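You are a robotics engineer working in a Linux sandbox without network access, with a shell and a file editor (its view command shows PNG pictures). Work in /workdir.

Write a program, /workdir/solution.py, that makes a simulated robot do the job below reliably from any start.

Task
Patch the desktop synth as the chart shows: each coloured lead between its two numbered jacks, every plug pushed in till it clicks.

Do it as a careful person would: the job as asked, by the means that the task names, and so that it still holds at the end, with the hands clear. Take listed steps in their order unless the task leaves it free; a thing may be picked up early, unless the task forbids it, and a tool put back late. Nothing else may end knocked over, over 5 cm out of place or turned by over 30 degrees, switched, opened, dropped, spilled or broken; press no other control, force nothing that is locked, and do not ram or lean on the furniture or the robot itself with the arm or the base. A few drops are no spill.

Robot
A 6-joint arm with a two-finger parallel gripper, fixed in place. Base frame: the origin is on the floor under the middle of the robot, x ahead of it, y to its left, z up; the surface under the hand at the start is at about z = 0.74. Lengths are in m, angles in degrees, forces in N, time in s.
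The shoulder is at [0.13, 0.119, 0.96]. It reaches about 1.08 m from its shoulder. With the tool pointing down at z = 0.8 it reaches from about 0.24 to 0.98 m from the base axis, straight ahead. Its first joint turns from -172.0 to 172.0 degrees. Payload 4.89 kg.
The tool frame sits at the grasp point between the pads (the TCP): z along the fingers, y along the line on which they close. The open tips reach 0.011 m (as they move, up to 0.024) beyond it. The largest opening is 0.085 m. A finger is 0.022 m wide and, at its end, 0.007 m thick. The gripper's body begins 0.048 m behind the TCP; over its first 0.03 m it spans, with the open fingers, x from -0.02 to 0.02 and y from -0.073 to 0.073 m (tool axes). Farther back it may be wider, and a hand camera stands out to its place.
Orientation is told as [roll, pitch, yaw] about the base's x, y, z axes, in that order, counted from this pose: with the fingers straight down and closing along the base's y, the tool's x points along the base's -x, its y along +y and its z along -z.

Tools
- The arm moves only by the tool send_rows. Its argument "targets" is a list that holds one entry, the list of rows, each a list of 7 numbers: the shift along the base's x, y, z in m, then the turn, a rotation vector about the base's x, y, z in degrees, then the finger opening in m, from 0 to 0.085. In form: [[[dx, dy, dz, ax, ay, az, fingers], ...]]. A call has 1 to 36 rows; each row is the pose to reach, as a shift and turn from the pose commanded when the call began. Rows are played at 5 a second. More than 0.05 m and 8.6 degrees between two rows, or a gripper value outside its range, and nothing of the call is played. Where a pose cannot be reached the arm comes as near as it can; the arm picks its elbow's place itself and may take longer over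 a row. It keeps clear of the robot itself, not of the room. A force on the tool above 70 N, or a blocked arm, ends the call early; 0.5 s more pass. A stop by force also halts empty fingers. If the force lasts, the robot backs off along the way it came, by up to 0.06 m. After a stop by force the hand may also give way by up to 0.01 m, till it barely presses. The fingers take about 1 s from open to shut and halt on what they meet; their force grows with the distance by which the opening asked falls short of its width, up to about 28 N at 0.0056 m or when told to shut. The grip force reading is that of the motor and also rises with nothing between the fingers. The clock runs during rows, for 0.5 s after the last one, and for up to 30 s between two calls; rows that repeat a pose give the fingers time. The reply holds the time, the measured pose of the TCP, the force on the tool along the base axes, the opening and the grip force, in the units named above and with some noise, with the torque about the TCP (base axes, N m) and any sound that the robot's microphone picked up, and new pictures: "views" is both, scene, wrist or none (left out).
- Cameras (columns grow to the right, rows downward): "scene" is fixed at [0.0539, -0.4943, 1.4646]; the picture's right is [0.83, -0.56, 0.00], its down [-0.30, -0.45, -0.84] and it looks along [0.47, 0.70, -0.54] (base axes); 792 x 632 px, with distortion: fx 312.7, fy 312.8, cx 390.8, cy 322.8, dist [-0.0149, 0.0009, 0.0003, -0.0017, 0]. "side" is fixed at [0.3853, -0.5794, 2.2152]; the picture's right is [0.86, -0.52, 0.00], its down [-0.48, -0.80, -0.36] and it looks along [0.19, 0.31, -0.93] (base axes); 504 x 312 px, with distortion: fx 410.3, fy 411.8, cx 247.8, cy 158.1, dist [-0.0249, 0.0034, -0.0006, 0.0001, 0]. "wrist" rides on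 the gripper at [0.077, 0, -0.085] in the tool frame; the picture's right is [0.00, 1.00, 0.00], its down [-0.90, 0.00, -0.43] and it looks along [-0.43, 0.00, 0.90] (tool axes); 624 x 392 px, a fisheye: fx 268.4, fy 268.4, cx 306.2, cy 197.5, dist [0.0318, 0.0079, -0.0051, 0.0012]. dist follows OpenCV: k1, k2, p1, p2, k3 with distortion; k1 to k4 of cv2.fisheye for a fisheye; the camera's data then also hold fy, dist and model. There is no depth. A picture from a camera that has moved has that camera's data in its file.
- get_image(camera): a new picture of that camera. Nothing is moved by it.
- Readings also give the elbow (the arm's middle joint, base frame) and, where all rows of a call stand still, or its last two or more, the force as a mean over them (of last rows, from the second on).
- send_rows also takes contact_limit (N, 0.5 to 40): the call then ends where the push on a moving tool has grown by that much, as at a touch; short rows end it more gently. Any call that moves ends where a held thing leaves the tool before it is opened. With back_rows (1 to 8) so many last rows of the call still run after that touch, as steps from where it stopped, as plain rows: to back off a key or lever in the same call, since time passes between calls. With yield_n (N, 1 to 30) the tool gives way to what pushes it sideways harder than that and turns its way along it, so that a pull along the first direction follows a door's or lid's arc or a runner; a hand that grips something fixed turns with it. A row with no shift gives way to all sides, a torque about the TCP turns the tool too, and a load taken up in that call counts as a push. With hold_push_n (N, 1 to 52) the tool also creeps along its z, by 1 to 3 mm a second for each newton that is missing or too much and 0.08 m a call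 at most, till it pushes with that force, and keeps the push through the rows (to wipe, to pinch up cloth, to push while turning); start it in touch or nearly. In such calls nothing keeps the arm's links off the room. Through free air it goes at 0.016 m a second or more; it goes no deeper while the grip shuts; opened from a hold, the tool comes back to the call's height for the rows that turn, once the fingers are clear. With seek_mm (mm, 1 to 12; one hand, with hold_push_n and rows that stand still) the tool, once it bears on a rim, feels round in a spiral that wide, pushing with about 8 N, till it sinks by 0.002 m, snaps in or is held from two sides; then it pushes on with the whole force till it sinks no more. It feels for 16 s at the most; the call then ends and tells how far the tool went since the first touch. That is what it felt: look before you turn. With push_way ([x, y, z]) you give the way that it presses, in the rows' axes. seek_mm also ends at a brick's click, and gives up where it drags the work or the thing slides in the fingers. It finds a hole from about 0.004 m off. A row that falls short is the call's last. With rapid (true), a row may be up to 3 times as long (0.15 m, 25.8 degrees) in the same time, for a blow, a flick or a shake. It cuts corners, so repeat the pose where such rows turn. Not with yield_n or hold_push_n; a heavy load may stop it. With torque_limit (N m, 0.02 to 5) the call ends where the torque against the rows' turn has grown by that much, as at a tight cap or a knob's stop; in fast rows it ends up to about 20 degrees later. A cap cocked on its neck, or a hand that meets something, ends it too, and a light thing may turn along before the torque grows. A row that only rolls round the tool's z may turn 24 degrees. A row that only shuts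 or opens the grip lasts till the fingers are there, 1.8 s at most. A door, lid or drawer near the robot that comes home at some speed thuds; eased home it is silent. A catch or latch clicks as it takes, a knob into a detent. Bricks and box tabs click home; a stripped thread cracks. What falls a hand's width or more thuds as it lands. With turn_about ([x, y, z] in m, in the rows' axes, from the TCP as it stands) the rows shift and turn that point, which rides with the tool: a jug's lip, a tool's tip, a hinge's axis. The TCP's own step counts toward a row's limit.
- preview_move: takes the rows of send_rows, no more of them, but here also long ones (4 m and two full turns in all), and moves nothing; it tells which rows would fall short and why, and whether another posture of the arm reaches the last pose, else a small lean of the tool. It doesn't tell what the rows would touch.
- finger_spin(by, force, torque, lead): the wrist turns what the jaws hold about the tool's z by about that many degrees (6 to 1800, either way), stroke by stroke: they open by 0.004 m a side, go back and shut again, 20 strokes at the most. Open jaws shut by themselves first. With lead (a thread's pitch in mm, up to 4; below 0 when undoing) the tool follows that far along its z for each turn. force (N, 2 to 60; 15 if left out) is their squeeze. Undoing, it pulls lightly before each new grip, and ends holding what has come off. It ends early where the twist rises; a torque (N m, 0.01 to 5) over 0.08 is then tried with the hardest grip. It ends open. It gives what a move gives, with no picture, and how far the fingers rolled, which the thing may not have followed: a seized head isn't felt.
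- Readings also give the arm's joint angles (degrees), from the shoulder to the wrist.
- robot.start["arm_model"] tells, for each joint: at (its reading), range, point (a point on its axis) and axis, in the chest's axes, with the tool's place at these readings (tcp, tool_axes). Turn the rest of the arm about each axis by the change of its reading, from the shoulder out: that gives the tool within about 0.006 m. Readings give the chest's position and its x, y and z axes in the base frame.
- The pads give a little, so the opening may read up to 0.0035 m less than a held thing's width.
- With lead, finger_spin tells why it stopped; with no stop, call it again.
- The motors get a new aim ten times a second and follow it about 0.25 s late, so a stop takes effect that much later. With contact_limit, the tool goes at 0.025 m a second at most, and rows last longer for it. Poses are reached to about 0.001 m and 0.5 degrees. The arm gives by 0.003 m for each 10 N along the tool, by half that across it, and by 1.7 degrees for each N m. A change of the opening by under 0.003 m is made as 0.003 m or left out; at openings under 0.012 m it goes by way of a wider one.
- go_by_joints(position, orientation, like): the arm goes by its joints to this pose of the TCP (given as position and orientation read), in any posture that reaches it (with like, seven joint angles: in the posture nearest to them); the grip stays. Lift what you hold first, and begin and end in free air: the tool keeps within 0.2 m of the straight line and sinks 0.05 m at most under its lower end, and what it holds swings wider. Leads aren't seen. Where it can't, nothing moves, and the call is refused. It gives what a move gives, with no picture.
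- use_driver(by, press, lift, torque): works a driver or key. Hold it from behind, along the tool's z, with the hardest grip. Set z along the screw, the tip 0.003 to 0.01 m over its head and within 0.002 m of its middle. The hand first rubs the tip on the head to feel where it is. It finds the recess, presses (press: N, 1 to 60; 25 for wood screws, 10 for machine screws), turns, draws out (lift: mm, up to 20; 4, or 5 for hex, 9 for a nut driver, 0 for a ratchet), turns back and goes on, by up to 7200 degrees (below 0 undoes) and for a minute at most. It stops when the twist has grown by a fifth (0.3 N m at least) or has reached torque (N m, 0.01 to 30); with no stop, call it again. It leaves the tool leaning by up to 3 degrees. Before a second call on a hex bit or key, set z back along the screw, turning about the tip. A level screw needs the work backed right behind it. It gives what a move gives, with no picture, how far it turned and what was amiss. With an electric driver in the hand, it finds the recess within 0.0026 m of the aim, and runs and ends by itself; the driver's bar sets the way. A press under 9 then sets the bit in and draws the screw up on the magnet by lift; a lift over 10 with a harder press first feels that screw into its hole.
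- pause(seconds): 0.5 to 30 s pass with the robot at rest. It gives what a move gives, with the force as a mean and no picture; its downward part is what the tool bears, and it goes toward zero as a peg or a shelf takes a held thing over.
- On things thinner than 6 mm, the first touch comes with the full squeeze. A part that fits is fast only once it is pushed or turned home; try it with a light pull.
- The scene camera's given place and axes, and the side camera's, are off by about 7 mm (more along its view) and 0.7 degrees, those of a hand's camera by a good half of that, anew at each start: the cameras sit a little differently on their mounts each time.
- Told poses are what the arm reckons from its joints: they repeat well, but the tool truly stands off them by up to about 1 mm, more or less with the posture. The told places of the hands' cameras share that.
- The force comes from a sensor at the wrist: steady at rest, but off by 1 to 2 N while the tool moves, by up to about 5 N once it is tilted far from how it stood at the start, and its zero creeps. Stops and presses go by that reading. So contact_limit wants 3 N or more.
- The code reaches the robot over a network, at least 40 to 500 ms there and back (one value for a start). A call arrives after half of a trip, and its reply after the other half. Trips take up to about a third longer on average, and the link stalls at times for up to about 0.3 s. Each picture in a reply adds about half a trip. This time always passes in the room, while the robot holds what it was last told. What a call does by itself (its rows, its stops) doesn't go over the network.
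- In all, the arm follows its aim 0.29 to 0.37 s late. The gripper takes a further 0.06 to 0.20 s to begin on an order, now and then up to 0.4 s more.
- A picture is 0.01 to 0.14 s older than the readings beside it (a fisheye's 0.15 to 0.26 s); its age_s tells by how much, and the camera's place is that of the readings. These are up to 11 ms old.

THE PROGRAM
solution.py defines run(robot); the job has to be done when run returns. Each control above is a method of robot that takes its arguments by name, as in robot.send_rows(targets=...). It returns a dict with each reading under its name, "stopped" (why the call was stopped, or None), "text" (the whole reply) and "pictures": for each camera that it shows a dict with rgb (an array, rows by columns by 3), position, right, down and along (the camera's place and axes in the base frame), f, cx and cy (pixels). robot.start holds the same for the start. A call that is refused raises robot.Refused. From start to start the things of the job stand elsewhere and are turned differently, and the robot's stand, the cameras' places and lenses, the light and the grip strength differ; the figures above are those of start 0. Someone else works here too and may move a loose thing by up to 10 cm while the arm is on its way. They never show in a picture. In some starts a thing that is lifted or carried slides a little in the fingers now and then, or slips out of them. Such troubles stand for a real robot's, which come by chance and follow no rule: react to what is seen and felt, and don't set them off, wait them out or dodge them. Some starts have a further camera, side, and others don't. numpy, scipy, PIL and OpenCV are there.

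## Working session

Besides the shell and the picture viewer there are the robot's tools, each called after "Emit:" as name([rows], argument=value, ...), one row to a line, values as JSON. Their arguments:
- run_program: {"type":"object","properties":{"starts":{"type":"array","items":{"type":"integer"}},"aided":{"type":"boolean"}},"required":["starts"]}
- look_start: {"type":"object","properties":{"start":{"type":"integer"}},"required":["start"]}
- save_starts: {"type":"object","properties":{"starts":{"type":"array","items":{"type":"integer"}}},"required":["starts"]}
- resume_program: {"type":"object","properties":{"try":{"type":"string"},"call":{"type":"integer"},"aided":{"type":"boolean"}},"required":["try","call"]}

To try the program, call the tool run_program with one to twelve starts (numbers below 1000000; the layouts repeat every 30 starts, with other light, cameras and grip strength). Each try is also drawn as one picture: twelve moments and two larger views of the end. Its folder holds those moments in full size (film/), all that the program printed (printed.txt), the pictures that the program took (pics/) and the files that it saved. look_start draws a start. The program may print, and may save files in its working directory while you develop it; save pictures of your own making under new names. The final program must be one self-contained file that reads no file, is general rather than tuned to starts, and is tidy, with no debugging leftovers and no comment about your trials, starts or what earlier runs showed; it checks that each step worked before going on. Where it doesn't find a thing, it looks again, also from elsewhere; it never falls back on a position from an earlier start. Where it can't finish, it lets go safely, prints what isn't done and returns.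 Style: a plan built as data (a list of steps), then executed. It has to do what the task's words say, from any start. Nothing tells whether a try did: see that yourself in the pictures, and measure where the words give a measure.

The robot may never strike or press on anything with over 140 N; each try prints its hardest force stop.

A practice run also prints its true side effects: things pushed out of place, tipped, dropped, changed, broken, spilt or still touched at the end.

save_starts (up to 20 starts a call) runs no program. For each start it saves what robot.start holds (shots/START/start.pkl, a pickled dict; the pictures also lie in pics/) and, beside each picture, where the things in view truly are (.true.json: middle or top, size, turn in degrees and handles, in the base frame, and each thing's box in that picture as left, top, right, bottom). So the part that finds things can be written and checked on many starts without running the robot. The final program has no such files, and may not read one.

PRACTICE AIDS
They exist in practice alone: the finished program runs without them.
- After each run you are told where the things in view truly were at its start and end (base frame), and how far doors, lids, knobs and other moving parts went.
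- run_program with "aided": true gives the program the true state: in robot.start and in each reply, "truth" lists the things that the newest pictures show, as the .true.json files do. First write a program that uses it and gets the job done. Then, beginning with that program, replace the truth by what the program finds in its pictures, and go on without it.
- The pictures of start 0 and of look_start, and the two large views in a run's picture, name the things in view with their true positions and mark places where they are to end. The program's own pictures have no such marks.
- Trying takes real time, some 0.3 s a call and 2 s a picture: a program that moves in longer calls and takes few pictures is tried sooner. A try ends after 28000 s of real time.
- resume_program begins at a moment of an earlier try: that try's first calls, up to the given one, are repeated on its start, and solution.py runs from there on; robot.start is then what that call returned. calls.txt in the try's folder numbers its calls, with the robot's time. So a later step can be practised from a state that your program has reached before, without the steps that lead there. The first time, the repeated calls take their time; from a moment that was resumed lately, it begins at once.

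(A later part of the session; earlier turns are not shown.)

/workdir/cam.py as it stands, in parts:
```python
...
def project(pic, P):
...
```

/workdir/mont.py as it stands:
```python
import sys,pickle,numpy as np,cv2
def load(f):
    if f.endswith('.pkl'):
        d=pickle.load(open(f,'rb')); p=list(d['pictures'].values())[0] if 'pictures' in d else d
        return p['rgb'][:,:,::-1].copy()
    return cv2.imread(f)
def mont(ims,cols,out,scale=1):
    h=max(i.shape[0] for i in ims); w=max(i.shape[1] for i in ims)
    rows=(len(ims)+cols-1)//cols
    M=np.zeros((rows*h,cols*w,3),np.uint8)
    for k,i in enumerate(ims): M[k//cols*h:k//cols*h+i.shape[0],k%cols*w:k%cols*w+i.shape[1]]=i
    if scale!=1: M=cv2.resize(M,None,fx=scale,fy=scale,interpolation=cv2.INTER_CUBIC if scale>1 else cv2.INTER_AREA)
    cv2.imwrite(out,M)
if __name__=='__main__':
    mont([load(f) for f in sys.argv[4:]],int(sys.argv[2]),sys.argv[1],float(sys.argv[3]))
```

```bash
cd /workdir; cd $(ls -d runs/*|tail -1); cat printed.txt | cut -c1-600;  python3 ../../mont.py ../../v/a.png 3 1 [abcdghijk]_wrist.pkl;  python3 ../../mont.py ../../v/b.png 3 0.8 [defghi]_scene.pkl
```

```text
 t: 7.1 | position: [0.7483, 0.2382, 0.8185] | orientation: [-0.1, -9.8, 0.0] | wrist_force: [-0.7, 0.7, -0.7] | mean force: [-0.35, 0.78, -0.45] | wrist_torque: [-0.08, -0.1, -0.02] | width: 0.0264 | grasp_force: 0.1
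 t: 9.2 | position: [0.7478, 0.238, 0.7864] | orientation: [-0.1, -9.8, 0.0] | wrist_force: [-1.0, 0.7, -0.8] | mean force: [-0.67, 0.9, -0.84] | wrist_torque: [-0.09, -0.17, -0.02] | width: 0.0264 | grasp_force: 0.0
STOP t: 11.9
position: [0.7477, 0.2381, 0.7814]
orientation: [-0.1, -9.8, 0.0]
wrist_force: [-0.8, 1.0, -0.2]
wrist_torque: [-0.15, -0.12, -0.04]
width: 0.0264
grasp_force: 0.1
joint angles: [9.0, 43.1, 0.0, 89.8, 142.6, 91.6, 8.9]
elbow: [0.346, 0.052, 1.2698]
joints allow a turn about the tool's z of: [160.0, -180.0]
chest position: [0.0, 0.0, 0.9599]
chest axes: [[1.0, 0.0, 0.0], [0.0, 1.0, 0.0], [0.0, 0.0, 1.0]]
stopped in row 10: the force on the tool changed by as much as was asked; the commanded pose now lies on the row's line, as far along as the tool got
 t: 11.9 | position: [0.7477, 0.2381, 0.7814] | orientation: [-0.1, -9.8, 0.0] | wrist_force: [-0.8, 1.0, -0.2] | wrist_torque: [-0.15, -0.12, -0.04] | width: 0.0264 | grasp_force: 0.1 | stopped in row 10: the force on the tool changed by as much as was asked; the commanded pose now lies on the row's line, as far along as the tool got
 t: 13.6 | position: [0.7478, 0.2383, 0.7825] | orientation: [-0.1, -9.8, 0.0] | wrist_force: [-0.5, 1.0, -0.9] | mean force: [-0.47, 1.27, -0.67] | wrist_torque: [-0.14, -0.09, -0.04] | width: 0.0264 | grasp_force: 0.1
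 t: 15.7 | position: [0.7478, 0.2383, 0.7824] | orientation: [-0.1, -9.8, 0.0] | wrist_force: [-0.3, 1.4, -0.6] | mean force: [-0.42, 1.29, -0.69] | wrist_torque: [-0.2, -0.06, -0.05] | width: 0.014 | grasp_force: 28.0
    {'name': 'red synth lead', 'centre': [0.666, 0.258, 0.758], 'corners': [[0.738, 0.278, 0.762], [0.615, 0.278, 0.757], [0.613, 0.237, 0.757], [0.738, 0.238, 0.762]], 'top_z': 0.762}
    {'name': 'red synth plug', 'centre': [0.769, 0.278, 0.762], 'size': [0.014, 0.014, 0.066], 'yaw': -90.0, 'tilt': 90, 'foot_top_z': [0.755, 0.769]}
    {'name': 'red synth plug', 'centre': [0.769, 0.238, 0.762], 'size': [0.014, 0.014, 0.066], 'yaw': -90.0, 'tilt': 90, 'foot_top_z': [0.755, 0.769]}
 t: 18.1 | position: [0.7476, 0.2384, 0.8325] | orientation: [-0.1, -9.8, 0.1] | wrist_force: [-0.9, 0.9, -0.9] | mean force: [-0.93, 1.01, -0.84] | wrist_torque: [-0.12, -0.14, -0.05] | width: 0.014 | grasp_force: 27.8
    {'name': 'red synth lead', 'centre': [0.667, 0.255, 0.775], 'corners': [[0.738, 0.281, 0.761], [0.619, 0.272, 0.758], [0.619, 0.23, 0.775], [0.738, 0.238, 0.812]], 'top_z': 0.812}
    {'name': 'red synth plug', 'centre': [0.769, 0.281, 0.761], 'size': [0.014, 0.014, 0.066], 'yaw': -90.0, 'tilt': 90, 'foot_top_z': [0.752, 0.771]}
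    {'name': 'red synth plug', 'centre': [0.769, 0.238, 0.812], 'size': [0.014, 0.014, 0.066], 'yaw': -90.0, 'tilt': 90, 'foot_top_z': [0.805, 0.819]}
 t: 21.4 | position: [0.6502, 0.2383, 0.95] | orientation: [-0.1, -9.8, 0.1] | wrist_force: [-0.3, 0.8, -1.2] | mean force: [-0.81, 0.93, -0.96] | wrist_torque: [-0.11, -0.08, -0.05] | width: 0.014 | grasp_force: 28.0
    {'name': 'red synth lead', 'centre': [0.596, 0.245, 0.836], 'corners': [[0.67, 0.282, 0.767], [0.553, 0.233, 0.819], [0.555, 0.223, 0.845], [0.67, 0.282, 0.767]], 'top_z': 0.93}
    {'name': 'red synth plug', 'centre': [0.7, 0.288, 0.762], 'size': [0.014, 0.014, 0.066], 'yaw': -29.0, 'tilt': 82, 'foot_top_z': [0.75, 0.775]}
    {'name': 'red synth plug', 'centre': [0.672, 0.238, 0.93], 'size': [0.014, 0.014, 0.066], 'yaw': -90.0, 'tilt': 90, 'foot_top_z': [0.922, 0.937]}
 t: 26.3 | position: [0.5499, 0.1996, 1.1501] | orientation: [-0.1, -9.8, 0.0] | wrist_force: [-0.5, 0.9, -1.4] | mean force: [-0.79, 0.76, -0.89] | wrist_torque: [-0.13, -0.11, -0.04] | width: 0.014 | grasp_force: 27.9
    {'name': 'red synth lead', 'centre': [0.491, 0.188, 1.005], 'corners': [[0.541, 0.2, 1.13], [0.472, 0.199, 0.863], [0.482, 0.173, 0.989], [0.541, 0.2, 1.13]], 'top_z': 1.13}
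    {'name': 'red synth plug', 'centre': [0.471, 0.199, 0.832], 'size': [0.014, 0.014, 0.066], 'yaw': 85.0, 'tilt': 2, 'foot_top_z': [0.799, 0.865]}
    {'name': 'red synth plug', 'centre': [0.572, 0.2, 1.131], 'size': [0.014, 0.014, 0.066], 'yaw': -90.0, 'tilt': 92, 'foot_top_z': [1.122, 1.14]}
 t: 30.4 | position: [0.4201, 0.1402, 1.1495] | orientation: [-0.1, -9.8, 0.1] | wrist_force: [-0.3, 0.3, -1.0] | mean force: [-0.69, 0.28, -1.06] | wrist_torque: [-0.03, -0.06, -0.03] | width: 0.014 | grasp_force: 28.0
    {'name': 'red synth lead', 'centre': [0.371, 0.134, 1.003], 'corners': [[0.365, 0.151, 0.86], [0.363, 0.118, 0.998], [0.411, 0.14, 1.13], [0.411, 0.14, 1.13]], 'top_z': 1.13}
    {'name': 'red synth plug', 'centre': [0.367, 0.152, 0.829], 'size': [0.014, 0.014, 0.066], 'yaw': 83.0, 'tilt': 4, 'foot_top_z': [0.796, 0.863]}
    {'name': 'red synth plug', 'centre': [0.442, 0.14, 1.131], 'size': [0.014, 0.014, 0.066], 'yaw': -90.0, 'tilt': 92, 'foot_top_z': [1.122, 1.14]}
 t: 33.8 | position: [0.42, 0.1399, 1.05] | orientation: [-0.1, -9.8, 0.0] | wrist_force: [-0.2, 0.9, -0.9] | mean force: [-0.05, 1.0, -1.1] | wrist_torque: [-0.13, -0.04, -0.03] | width: 0.014 | grasp_force: 27.4
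    {'name': 'red synth lead', 'centre': [0.353, 0.113, 0.924], 'corners': [[0.411, 0.14, 1.03], [0.334, 0.086, 0.897], [0.334, 0.083, 0.915], [0.411, 0.14, 1.03]], 'top_z': 1.03}
    {'name': 'red synth plug', 'centre': [0.364, 0.151, 0.769], 'size': [0.014, 0.014, 0.066], 'yaw': 82.0, 'tilt': 28, 'foot_top_z': [0.736, 0.803]}
    {'name': 'red synth plug', 'centre': [0.442, 0.14, 1.031], 'size': [0.014, 0.014, 0.066], 'yaw': -90.0, 'tilt': 92, 'foot_top_z': [1.022, 1.04]}
 t: 38.8 | position: [0.4199, 0.0138, 0.8601] | orientation: [-0.1, -9.8, 0.1] | wrist_force: [-0.2, 1.5, -0.5] | mean force: [-0.04, 1.03, -0.91] | wrist_torque: [-0.22, -0.03, -0.04] | width: 0.0136 | grasp_force: 27.5
    {'name': 'red synth lead', 'centre': [0.338, 0.027, 0.773], 'corners': [[0.354, 0.121, 0.747], [0.301, 0.018, 0.74], [0.317, -0.019, 0.77], [0.41, 0.014, 0.841]], 'top_z': 0.841}
    {'name': 'red synth plug', 'centre': [0.368, 0.148, 0.747], 'size': [0.014, 0.014, 0.066], 'yaw': -27.0, 'tilt': 90, 'foot_top_z': [0.737, 0.757]}
    {'name': 'red synth plug', 'centre': [0.441, 0.014, 0.842], 'size': [0.014, 0.014, 0.066], 'yaw': -89.0, 'tilt': 93, 'foot_top_z': [0.832, 0.852]}
 t: 42.0 | position: [0.4366, 0.0138, 0.8183] | orientation: [-0.1, -9.8, 0.1] | wrist_force: [-0.5, 0.5, -0.5] | mean force: [-0.01, 0.49, -0.64] | wrist_torque: [-0.08, -0.07, -0.01] | width: 0.0136 | grasp_force: 27.8
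    {'name': 'red synth lead', 'centre': [0.343, 0.027, 0.756], 'corners': [[0.357, 0.119, 0.746], [0.296, 0.021, 0.738], [0.321, -0.021, 0.747], [0.427, 0.014, 0.799]], 'top_z': 0.799}
    {'name': 'red synth plug', 'centre': [0.371, 0.147, 0.746], 'size': [0.014, 0.014, 0.066], 'yaw': -27.0, 'tilt': 90, 'foot_top_z': [0.737, 0.756]}
    {'name': 'red synth plug', 'centre': [0.458, 0.014, 0.801], 'size': [0.014, 0.014, 0.066], 'yaw': -89.0, 'tilt': 93, 'foot_top_z': [0.791, 0.811]}
STOP t: 46.8
position: [0.4592, 0.0143, 0.8181]
orientation: [-0.1, -9.8, 0.1]
wrist_force: [-1.0, 1.7, -1.9]
wrist_torque: [-0.23, -0.03, -0.04]
width: 0.0136
grasp_force: 28.0
joint angles: [-19.6, 5.8, 0.0, 145.1, 160.1, 86.8, -19.4]
elbow: [0.103, -0.0082, 1.3828]
joints allow a turn about the tool's z of: [190.0, -150.0]
chest position: [0.0, 0.0, 0.9599]
chest axes: [[1.0, 0.0, 0.0], [0.0, 1.0, 0.0], [0.0, 0.0, 1.0]]
stopped in row 14: the force on the tool changed by as much as was asked; the commanded pose now lies on the row's line, as far along as the tool got
 t: 46.8 | position: [0.4592, 0.0143, 0.8181] | orientation: [-0.1, -9.8, 0.1] | wrist_force: [-1.0, 1.7, -1.9] | wrist_torque: [-0.23, -0.03, -0.04] | width: 0.0136 | grasp_force: 28.0 | stopped in row 14: the force on the tool changed by as much as was asked; the commanded pose now lies on the row's line, as far along as the tool got
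 t: 48.5 | position: [0.4593, 0.0143, 0.8181] | orientation: [-0.1, -9.8, 0.1] | wrist_force: [-1.4, 1.5, -1.3] | mean force: [-1.16, 1.58, -1.36] | wrist_torque: [-0.19, -0.11, -0.04] | width: 0.0136 | grasp_force: 28.4
    {'name': 'red synth lead', 'centre': [0.355, 0.027, 0.757], 'corners': [[0.356, 0.12, 0.746], [0.306, 0.016, 0.741], [0.341, -0.019, 0.751], [0.449, 0.014, 0.799]], 'top_z': 0.799}
    {'name': 'red synth plug', 'centre': [0.371, 0.147, 0.746], 'size': [0.014, 0.014, 0.066], 'yaw': -29.0, 'tilt': 90, 'foot_top_z': [0.737, 0.756]}
    {'name': 'red synth plug', 'centre': [0.48, 0.014, 0.8], 'size': [0.014, 0.014, 0.066], 'yaw': -89.0, 'tilt': 93, 'foot_top_z': [0.79, 0.81]}
STOP t: 56.2
position: [0.4898, 0.0142, 0.8192]
orientation: [-0.6, -6.6, -0.1]
wrist_force: [-0.9, 0.2, -2.4]
mean force: [-7.33, 0.71, -0.69]
wrist_torque: [-0.07, -0.03, -0.03]
width: 0.0132
grasp_force: 27.6
joint angles: [-17.1, 9.4, 0.0, 138.2, 154.1, 88.6, -16.8]
elbow: [0.128, -0.014, 1.3791]
joints allow a turn about the tool's z of: [190.0, -150.0]
the tool went since the first touch: [0.0203, 0.0004, 0.0012]
chest position: [0.0001, 0.0, 0.9599]
chest axes: [[1.0, 0.0, 0.0], [0.0, 1.0, 0.0], [0.0, 0.0, 1.0]]
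heard: snap
stopped in row 6: it sank and bears again, or is held from two sides; the commanded pose is now the measured one
 t: 56.2 | position: [0.4898, 0.0142, 0.8192] | orientation: [-0.6, -6.6, -0.1] | wrist_force: [-0.9, 0.2, -2.4] | mean force: [-7.33, 0.71, -0.69] | wrist_torque: [-0.07, -0.03, -0.03] | width: 0.0132 | grasp_force: 27.6 | the tool went since the first touch: [0.0203, 0.0004, 0.0012] | heard: snap | stopped in row 6: it sank and bears again, or is held from two sides; the commanded pose is now the measured one
 t: 57.9 | position: [0.4898, 0.0142, 0.8192] | orientation: [-0.6, -6.6, -0.1] | wrist_force: [-0.5, 0.8, -1.4] | mean force: [-0.74, 0.64, -1.31] | wrist_torque: [-0.09, -0.07, -0.02] | width: 0.0132 | grasp_force: 27.5
    {'name': 'red synth lead', 'centre': [0.379, 0.024, 0.759], 'corners': [[0.361, 0.119, 0.746], [0.332, 0.012, 0.742], [0.372, -0.023, 0.754], [0.478, 0.014, 0.801]], 'top_z': 0.801}
    {'name': 'red synth plug', 'centre': [0.371, 0.149, 0.746], 'size': [0.014, 0.014, 0.066], 'yaw': -19.0, 'tilt': 90, 'foot_top_z': [0.737, 0.756]}
    {'name': 'red synth plug', 'centre': [0.509, 0.014, 0.8], 'size': [0.014, 0.014, 0.066], 'yaw': -90.0, 'tilt': 89, 'foot_top_z': [0.791, 0.81]}
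```

View /workdir/v/a.png

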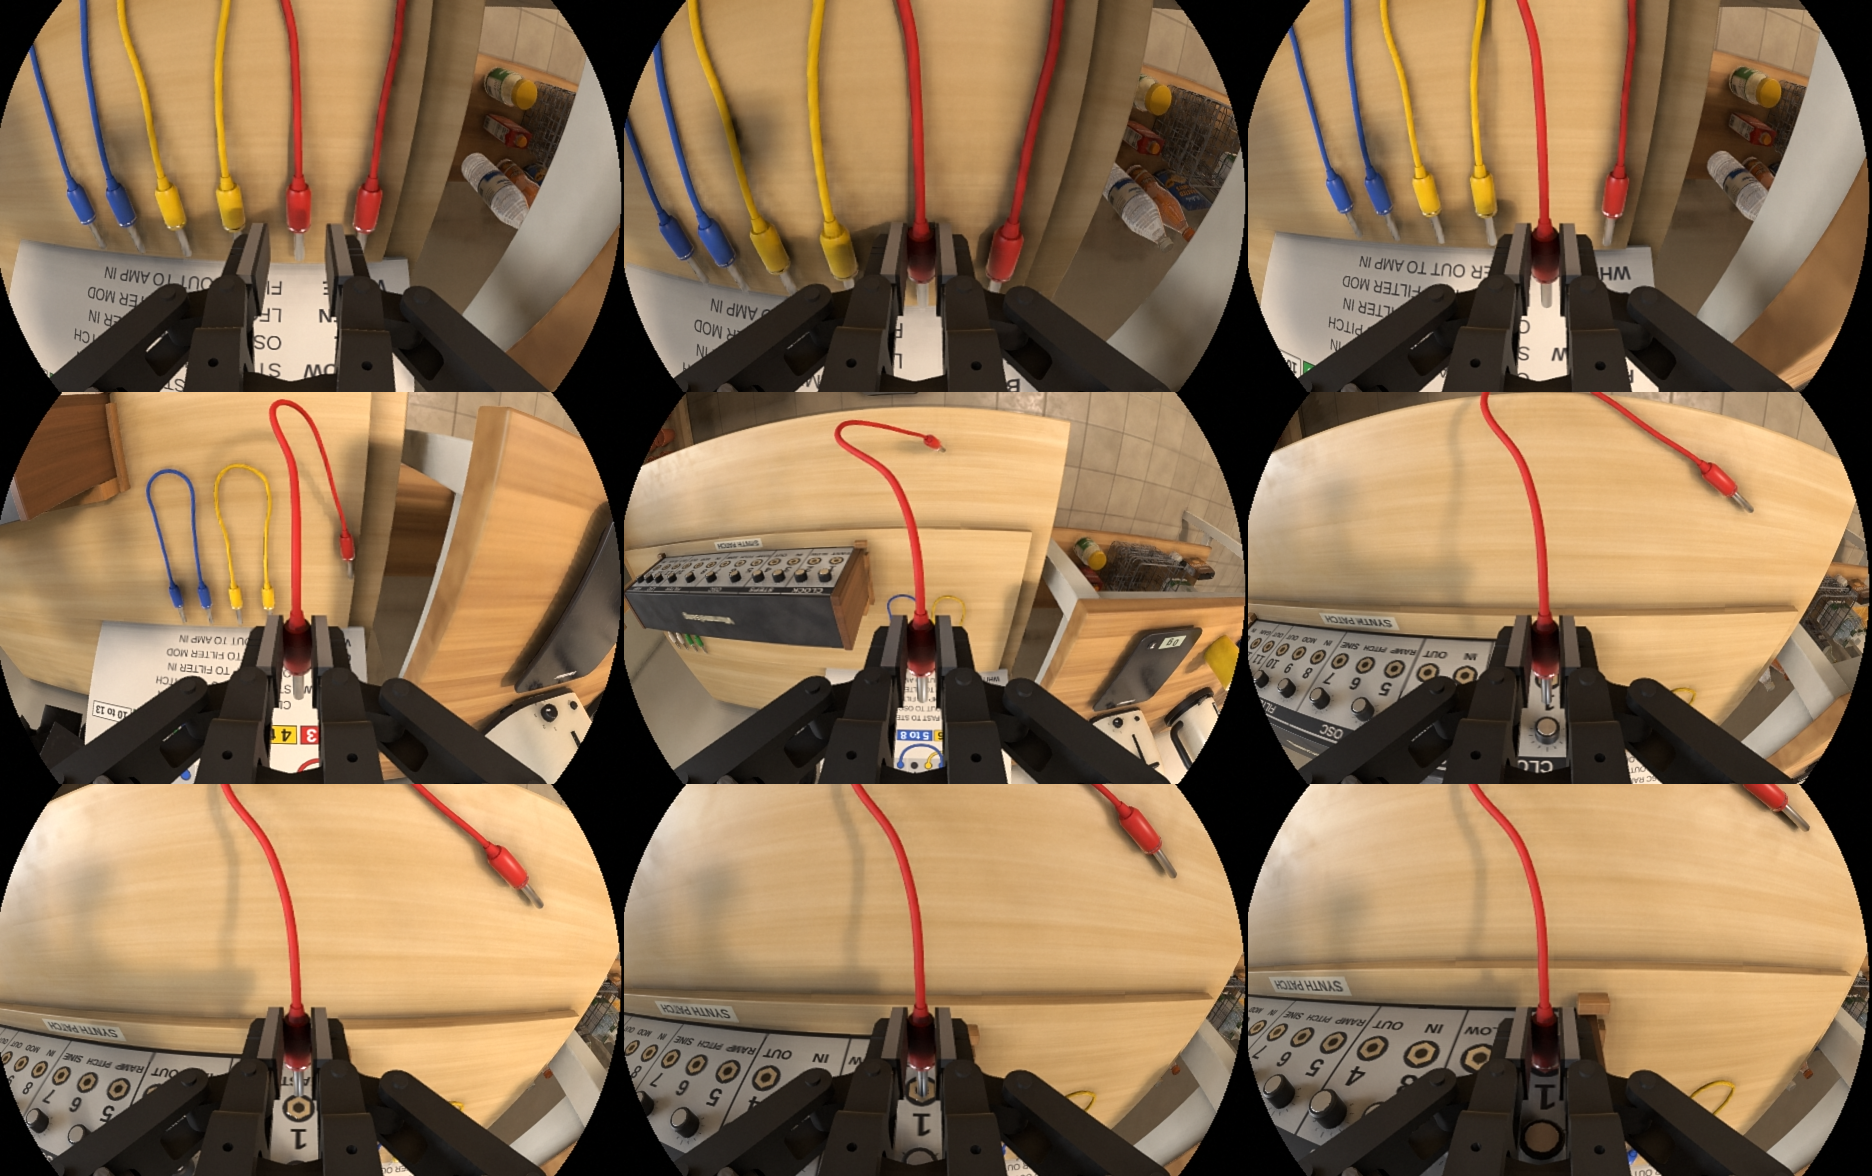

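View /workdir/v/b.png

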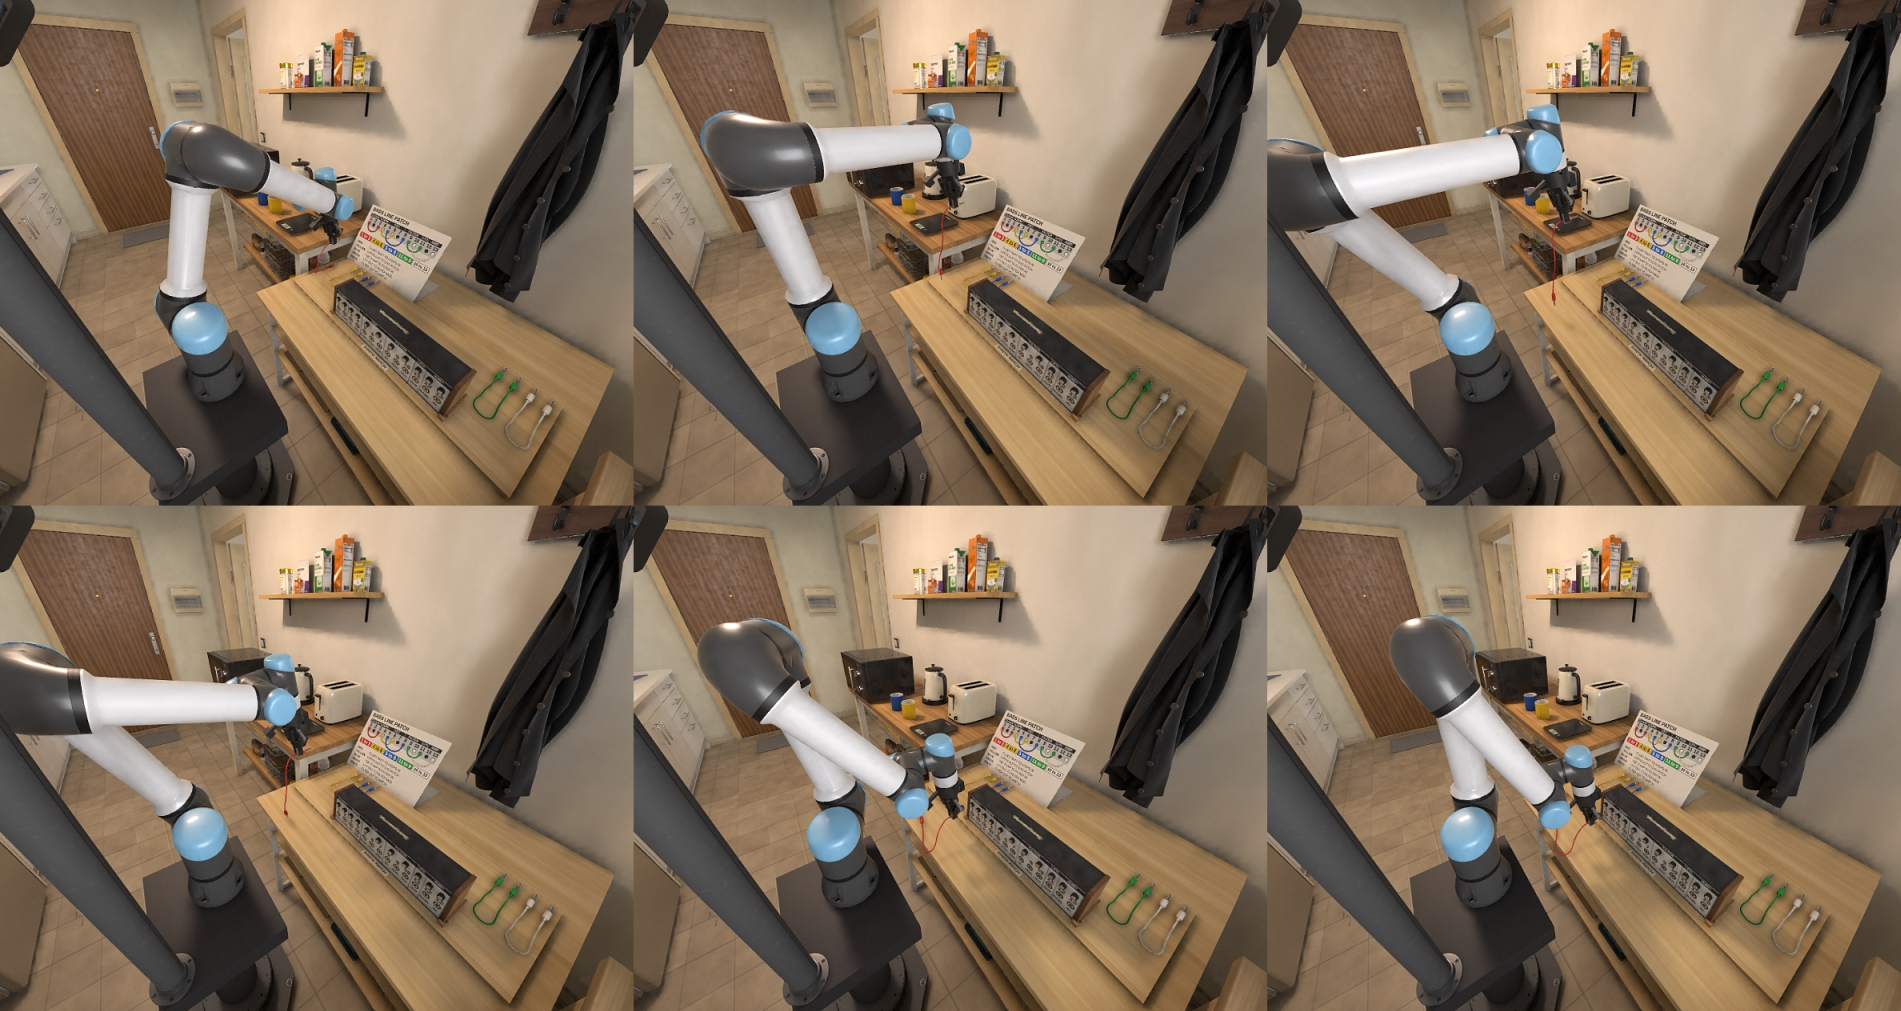

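View /workdir/runs/006_start0/film.png

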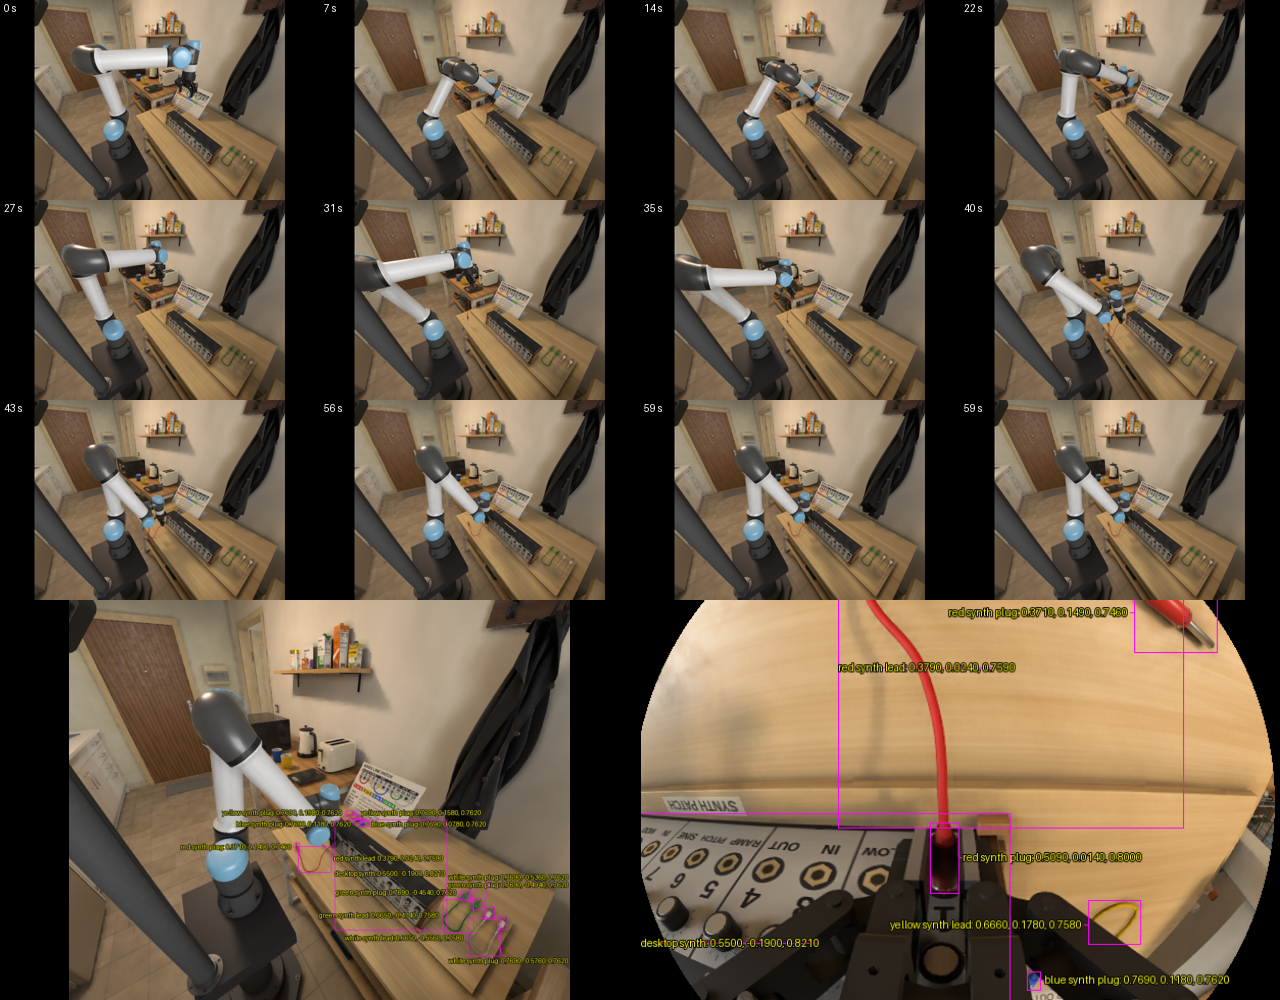

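```bash
cd /workdir; cat > truthf.py <<'E'
import json,numpy as np
def frame_from_things(things):
    P={}
    for t in things:
        if 'plug' in t['name']: P.setdefault(t['name'].split()[0],set()).add(tuple(t['centre']))
    V={'red':(0.468,0.428),'yellow':(0.388,0.348),'blue':(0.308,0.268),'green':(-0.264,-0.304),'white':(-0.346,-0.386)}
    A=[];B=[]
    for c,s in P.items():
        if len(s)==2: A.append([0.257,np.mean(V[c])]); B.append(np.mean(list(s),0)[:2])
    A=np.array(A);B=np.array(B); a=A-A.mean(0); b=B-B.mean(0)
    yaw=np.arctan2((a[:,0]*b[:,1]-a[:,1]*b[:,0]).sum(),(a*b).sum())
    R=np.array([[np.cos(yaw),-np.sin(yaw)],[np.sin(yaw),np.cos(yaw)]])
    return B.mean(0)-R@A.mean(0),np.degrees(yaw)
def start_frame(i):
    th=[]
    for c in ['scene','wrist','side']:
        try: th+=json.load(open(f'/workdir/shots/{i}/pics/000_{c}.true.json'))['things']
        except FileNotFoundError: pass
    return frame_from_things(th)
E
cat > t_coarse.py <<'E'
from cam import *
from truthf import *
import time,sys,glob
def seen(pic,P):
    uv=project(pic,P); h,w=pic['rgb'].shape[:2]; d=P-pic['position']
    c=(d@pic['along'])/np.linalg.norm(d,axis=-1)
    ok=(uv[...,0]>=1)&(uv[...,0]<=w-2)&(uv[...,1]>=1)&(uv[...,1]<=h-2)&(c>0.42)
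    return uv.astype(np.float32),ok
def finger_mask(pic):
    h,w=pic['rgb'].shape[:2]; m=np.zeros((h,w),np.uint8)
    for s in (1,-1):
        q=np.array([(-85,25),(-135,25),(-185,95),(-235,100),(-290,200),(-110,200),(-125,140),(-85,85)])*[s,1]+[pic['cx'],pic['cy']]
        cv2.fillPoly(m,[q.astype(np.int32)],1)
    m[int(pic['cy']+150):]=1
    return m
def guesses(pics,top=0.887):
    res=0.008; n=300
    g=(np.arange(n)-(n-1)/2)*res; X,Y=np.meshgrid(g,g)
    P=np.stack([X,Y,np.full_like(X,top)],-1)
    layers=[]
    for pic in pics:
        uv,ok=seen(pic,P)
        red=np.log(cv2.GaussianBlur(pic['rgb'][...,0].astype(np.float32),(0,0),1.0)+12)
        F=cv2.remap(red,uv[...,0],uv[...,1],cv2.INTER_LINEAR)
        if pic['model']=='fisheye': ok&=cv2.remap(finger_mask(pic),uv[...,0],uv[...,1],cv2.INTER_NEAREST)==0
        layers.append(np.dstack([F*ok,F*F*ok,ok]).astype(np.float32))
    out=[]
    for ang in range(-180,180,3):
        c,s=np.cos(np.radians(ang)),np.sin(np.radians(ang))
        us=np.arange(0.2,1.0,res); vs=np.arange(-0.85,0.85,res)
        M=np.array([[c,-s,(c*us[0]-s*vs[0])/res+(n-1)/2],[s,c,(s*us[0]+c*vs[0])/res+(n-1)/2]])
        tot=0
        for Ly in layers:
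            W=cv2.warpAffine(Ly,M,(len(us),len(vs)),flags=cv2.INTER_LINEAR|cv2.WARP_INVERSE_MAP)
            def box(w,h):
                B=cv2.blur(W,(w,h)); k=np.maximum(B[...,2],1e-3); m=B[...,0]/k
                return m,np.sqrt(np.maximum(B[...,1]/k-m*m,0)),B[...,2]
            mi,si,ki=box(9,11); mo,_,ko=box(3,11); me,_,ke=box(9,3)
            sc=0
            for j in (-22,-11,0,11,22):
                sh=lambda A,du,dv: np.roll(A,(-dv,-du),(0,1))
                inner,spread,k=sh(mi,0,j),sh(si,0,j),sh(ki,0,j)
                a=np.minimum(sh(mo,8,j),sh(mo,-9,j)+0.3)
                kk=k*np.minimum(sh(ko,8,j),sh(ko,-9,j))
                sc=sc+kk*np.clip(a-inner-spread*(j!=0)-0.2,-0.4,0.8)
                if abs(j)==22: sc=sc+k*sh(ke,0,int(np.sign(j)*32))*np.clip(sh(me,0,int(np.sign(j)*32))-inner-spread-0.2,-0.4,0.6)
            tot=tot+np.maximum(sc,0)
        tot[np.abs(vs)>0.55]=0; tot[:,:12]=0; tot[:,-12:]=0
        iv,iu=np.unravel_index(np.argmax(tot),tot.shape)
        u,v=us[iu]-0.043,vs[iv]
        out.append((float(tot[iv,iu]),np.array([c*u-s*v,s*u+c*v]),ang))
    out.sort(key=lambda t:-t[0]); keep=[]
    for o in out:
        if all(np.linalg.norm(o[1]-k[1])>0.12 for k in keep): keep.append(o)
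    return keep[:3]
if __name__=='__main__':
  for i in sorted(int(d.split('/')[1]) for d in glob.glob('shots/*')):
    s=pickle.load(open(f'shots/{i}/start.pkl','rb')); o,yaw=start_frame(i); t=time.time()
    line=f"{i} {o.round(3)} {yaw:.1f} f={s['pictures']['wrist']['f']} {np.round(s['pictures']['wrist']['position']-np.array(s['position']),3)}"
    for pics in (list(s['pictures'].values()),[s['pictures']['wrist'],s['pictures']['scene']]):
        g=guesses(pics); line+=f" | {g[0][0]:.1f} {((g[0][1]-o)*1000).round()} {g[0][2]-yaw:.0f} 2nd {g[1][0]:.1f}"
    print(line,round(time.time()-t,2))
E
python3 t_coarse.py
```

```text
0 [ 0.512 -0.19 ] 0.0 f=268.4 [-0.077 -0.     0.083] | 11.2 [-3.  4.] 0 2nd 1.6 | 8.6 [-3. -4.] 0 2nd 1.6 0.8
1 [ 0.434 -0.263] 1.0 f=268.4 [-0.076  0.     0.084] | 3.5 [-5.  5.] -1 2nd 1.5 | 1.8 [-6. -5.] 2 2nd 0.9 0.74
2 [ 0.48 -0.26] 1.2 f=268.4 [-0.076  0.     0.083] | 7.8 [-5.  3.] 2 2nd 1.6 | 6.9 [-3.  2.] -1 2nd 0.9 0.79
3 [ 0.546 -0.201] -1.1 f=268.4 [-0.076  0.001  0.083] | 9.7 [-13.  -1.] 1 2nd 0.8 | 6.2 [-13.  -9.] 1 2nd 0.8 0.75
4 [ 0.541 -0.213] 0.0 f=268.4 [-0.078 -0.001  0.084] | 7.8 [-8.  3.] 0 2nd 1.2 | 7.6 [0. 3.] 0 2nd 1.2 0.74
5 [ 0.6  -0.21] -0.1 f=268.4 [-0.077 -0.     0.084] | 9.2 [-11.  -0.] 0 2nd 0.7 | 6.4 [-3. -0.] 0 2nd 0.7 0.79
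6 [ 0.581 -0.149] 0.1 f=268.4 [-0.078  0.     0.083] | 9.4 [ 1. 12.] -3 2nd 1.9 | 5.8 [ 1. 12.] -3 2nd 1.9 0.79
7 [ 0.534 -0.244] 2.7 f=268.4 [-0.078  0.001  0.083] | 8.7 [-4.  5.] 0 2nd 1.4 | 6.9 [-4.  5.] 0 2nd 0.6 0.83
8 [ 0.497 -0.244] 1.6 f=268.4 [-0.077  0.     0.083] | 8.4 [ 2. -4.] 1 2nd 1.3 | 7.6 [-4.  2.] -2 2nd 0.7 0.81
9 [ 0.428 -0.134] 0.5 f=268.4 [-0.078 -0.     0.083] | 5.3 [1. 3.] 2 2nd 1.3 | 5.1 [-7.  2.] 2 2nd 1.3 0.84
10 [ 0.449 -0.206] 0.3 f=268.4 [-0.076 -0.     0.084] | 7.0 [-4.  4.] -0 2nd 1.3 | 4.6 [-4.  4.] -0 2nd 0.7 0.82
11 [ 0.347 -0.329] -45.1 f=268.4 [-0.076  0.     0.083] | 4.3 [ 5. -6.] -3 2nd 1.1 | 3.5 [ 17. -16.] 0 2nd 1.1 0.86
12 [ 0.422 -0.304] -0.3 f=268.4 [-0.077 -0.001  0.083] | 11.4 [-1. -2.] 0 2nd 1.0 | 7.2 [-1. -2.] 0 2nd 1.0 0.89
13 [ 0.529 -0.309] 1.6 f=268.4 [-0.077 -0.     0.083] | 6.3 [ 5. -1.] 1 2nd 0.9 | 6.3 [ 5. -1.] 1 2nd 0.8 0.89
14 [ 0.542 -0.204] 0.3 f=268.4 [-0.078  0.001  0.083] | 11.2 [-17.  10.] -0 2nd 1.8 | 7.1 [-17.  10.] -0 2nd 1.8 0.92
15 [ 0.499 -0.161] -0.3 f=268.4 [-0.078  0.001  0.083] | 7.5 [ 2. 15.] 0 2nd 1.6 | 5.9 [10. 15.] 0 2nd 1.2 0.87
16 [ 0.435 -0.109] 0.7 f=268.4 [-0.076 -0.     0.083] | 10.0 [2. 3.] -1 2nd 1.4 | 6.6 [-6.  3.] -1 2nd 0.8 0.82
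17 [ 0.546 -0.191] 0.2 f=268.4 [-0.078  0.     0.083] | 6.2 [-5. 13.] -0 2nd 1.2 | 6.2 [-5. 13.] -0 2nd 1.2 0.85
18 [ 0.462 -0.24 ] 0.0 f=268.4 [-0.077  0.001  0.083] | 10.3 [-1.  6.] 0 2nd 1.0 | 8.5 [-1.  6.] 0 2nd 0.5 0.85
19 [ 0.438 -0.204] 0.2 f=268.4 [-0.078  0.001  0.083] | 9.4 [-1. -6.] -0 2nd 0.8 | 7.5 [ -9. -14.] -0 2nd 0.7 0.85
20 [ 0.438 -0.285] -2.1 f=268.4 [-0.077  0.001  0.083] | 7.3 [8. 4.] -1 2nd 1.1 | 3.7 [-8. -4.] -1 2nd 0.7 0.81
21 [ 0.592 -0.155] 1.6 f=268.4 [-0.077  0.001  0.083] | 5.2 [ 5. -7.] -2 2nd 1.1 | 5.2 [ 5. -7.] -2 2nd 1.1 0.84
22 [ 0.437 -0.19 ] 0.5 f=268.4 [-0.077 -0.001  0.084] | 8.3 [-5.  3.] 3 2nd 1.4 | 5.4 [-8.  4.] -0 2nd 1.4 0.86
23 [ 0.439 -0.14 ] 2.8 f=268.4 [-0.077  0.001  0.083] | 8.9 [6. 1.] 0 2nd 1.0 | 5.8 [6. 1.] 0 2nd 0.9 0.9
24 [ 0.462 -0.14 ] 0.0 f=268.4 [-0.077 -0.001  0.083] | 11.0 [-1. -6.] 0 2nd 1.3 | 8.5 [ -9. -14.] 0 2nd 1.3 0.84
25 [ 0.453 -0.311] 1.0 f=268.4 [-0.077  0.001  0.083] | 7.2 [ 0. -3.] -1 2nd 1.2 | 3.5 [0. 5.] -1 2nd 1.2 0.91
26 [ 0.503 -0.196] -0.4 f=268.4 [-0.078  0.001  0.083] | 7.4 [-10. -14.] 0 2nd 1.7 | 3.5 [-10.  -6.] 0 2nd 1.7 0.9
27 [ 0.499 -0.147] 0.3 f=268.4 [-0.076  0.001  0.083] | 7.9 [2. 1.] -0 2nd 1.3 | 6.6 [2. 1.] -0 2nd 1.3 0.9
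28 [ 0.535 -0.301] -2.8 f=268.4 [-0.077  0.001  0.084] | 8.2 [-1.  7.] -0 2nd 1.4 | 8.2 [-1.  7.] -0 2nd 1.4 0.86
29 [ 0.453 -0.24 ] -0.7 f=268.4 [-0.077 -0.001  0.084] | 9.7 [-4. -2.] -2 2nd 1.2 | 5.8 [ 0. -2.] 1 2nd 1.0 0.81/workdir/t_coarse.py:8: RuntimeWarning: overflow encountered in cast
  return uv.astype(np.float32),ok
```

```bash
cd /workdir; cat > base.py <<'E'
import numpy as np, cv2, pickle
from scipy.spatial.transform import Rotation as Rot
DOWN = np.diag([-1.0, 1.0, -1.0])
def rot(axis, deg):
    return Rot.from_euler(axis, deg, degrees=True).as_matrix()
def tool_axes(o):
    return Rot.from_euler('xyz', o, degrees=True).as_matrix() @ DOWN
def show(r,tag=''):
    t=r['text'].split('\n'); print(tag,' | '.join(l for l in t if not l.startswith(('joints','elbow','chest','wrist_torque'))))
class Arm:
    def __init__(s, robot):
        s.robot = robot; s.last = robot.start
        s.p = np.array(robot.start['position'], float); s.R = tool_axes(robot.start['orientation']); s.w = min(0.085, robot.start['width'])
    def go(s, way, w=None, step=0.045, turn=8, hold=0, **kw):
        w = s.w if w is None else w
        poses=[]; p0,R0=s.p,s.R
        for p,R in way:
            p=np.array(p,float); R=R0 if R is None else R
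            rv = Rot.from_matrix(R @ R0.T).as_rotvec(degrees=True)
            n = int(max(1, np.ceil(np.linalg.norm(p-p0) / step), np.ceil(np.linalg.norm(rv) / turn)))
            poses+=[(p0+(p-p0)*k/n, Rot.from_rotvec(rv*k/n,degrees=True).as_matrix()@R0) for k in range(1,n+1)]
            p0,R0=p,R
        poses+=[(p0,R0)]*hold
        while poses:
            part,poses=poses[:36],poses[36:]
            rows=[[*map(float,p-s.p),*map(float,Rot.from_matrix(R@s.R.T).as_rotvec(degrees=True)),float(w)] for p,R in part]
            r = s.last = s.robot.send_rows(targets=[rows], **kw)
            s.w = w
            if r['stopped'] or 'out of reach' in r['text']:
                show(r,'STOP')
                s.p = np.array(r['position']); s.R = tool_axes(r['orientation']); return r
            s.p,s.R=part[-1]
        return r
    def keep(s,name):
        pickle.dump(dict(s.last, cmd=(s.p, s.R)), open(f'{name}.pkl', 'wb'))
def frame_from_things(things):
    P={}
    for t in things:
        if 'plug' in t['name']: P.setdefault(t['name'].split()[0],set()).add(tuple(t['centre']))
    V={'red':(0.468,0.428),'yellow':(0.388,0.348),'blue':(0.308,0.268),'green':(-0.264,-0.304),'white':(-0.346,-0.386)}
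    A=[];B=[]
    for c,s in P.items():
        if len(s)==2: A.append([0.257,np.mean(V[c])]); B.append(np.mean(list(s),0)[:2])
    A=np.array(A);B=np.array(B); a=A-A.mean(0); b=B-B.mean(0)
    yaw=np.arctan2((a[:,0]*b[:,1]-a[:,1]*b[:,0]).sum(),(a*b).sum())
    R=np.array([[np.cos(yaw),-np.sin(yaw)],[np.sin(yaw),np.cos(yaw)]])
    return B.mean(0)-R@A.mean(0),np.degrees(yaw)
E
cat base.py > solution.py; cat >> solution.py <<'E'
def run(robot):
    a = Arm(robot)
    o,yaw=frame_from_things(robot.start['truth']); S=rot('z',yaw); O=np.array([*o,0.8])
    print(o,yaw)
    def P(u,v,h,tilt=10,yw=0,roll=0): return O+S@[u,v,h], S@rot('z',yw)@rot('x',roll)@rot('y',-tilt)@DOWN
    def look(n,way,**k):
        show(a.go(way,hold=2,views='wrist',**k),n); a.keep(n)
    look('p0',[P(-0.06,0,0.16,15)])
    look('p1',[P(-0.07,-0.12,0.09,18,22,15)])
    look('p2',[P(-0.045,0,0.07,10,0,0)])
    look('p3',[P(-0.06,0.12,0.09,12,-22,-15)])
    look('c',[P(-0.06,0.15,0.2,15),P(0.22,0.30,0.23,35)])
    look('l',[P(0.23,0.37,0.11,10)])
    look('r',[P(0.2,0.3,0.2,10),P(0.2,-0.3,0.2,10),P(0.23,-0.32,0.11,10)])
    look('h',[P(0.235,-0.346,0.01,10)],w=0.028)
E
```

```text
(no output)
```

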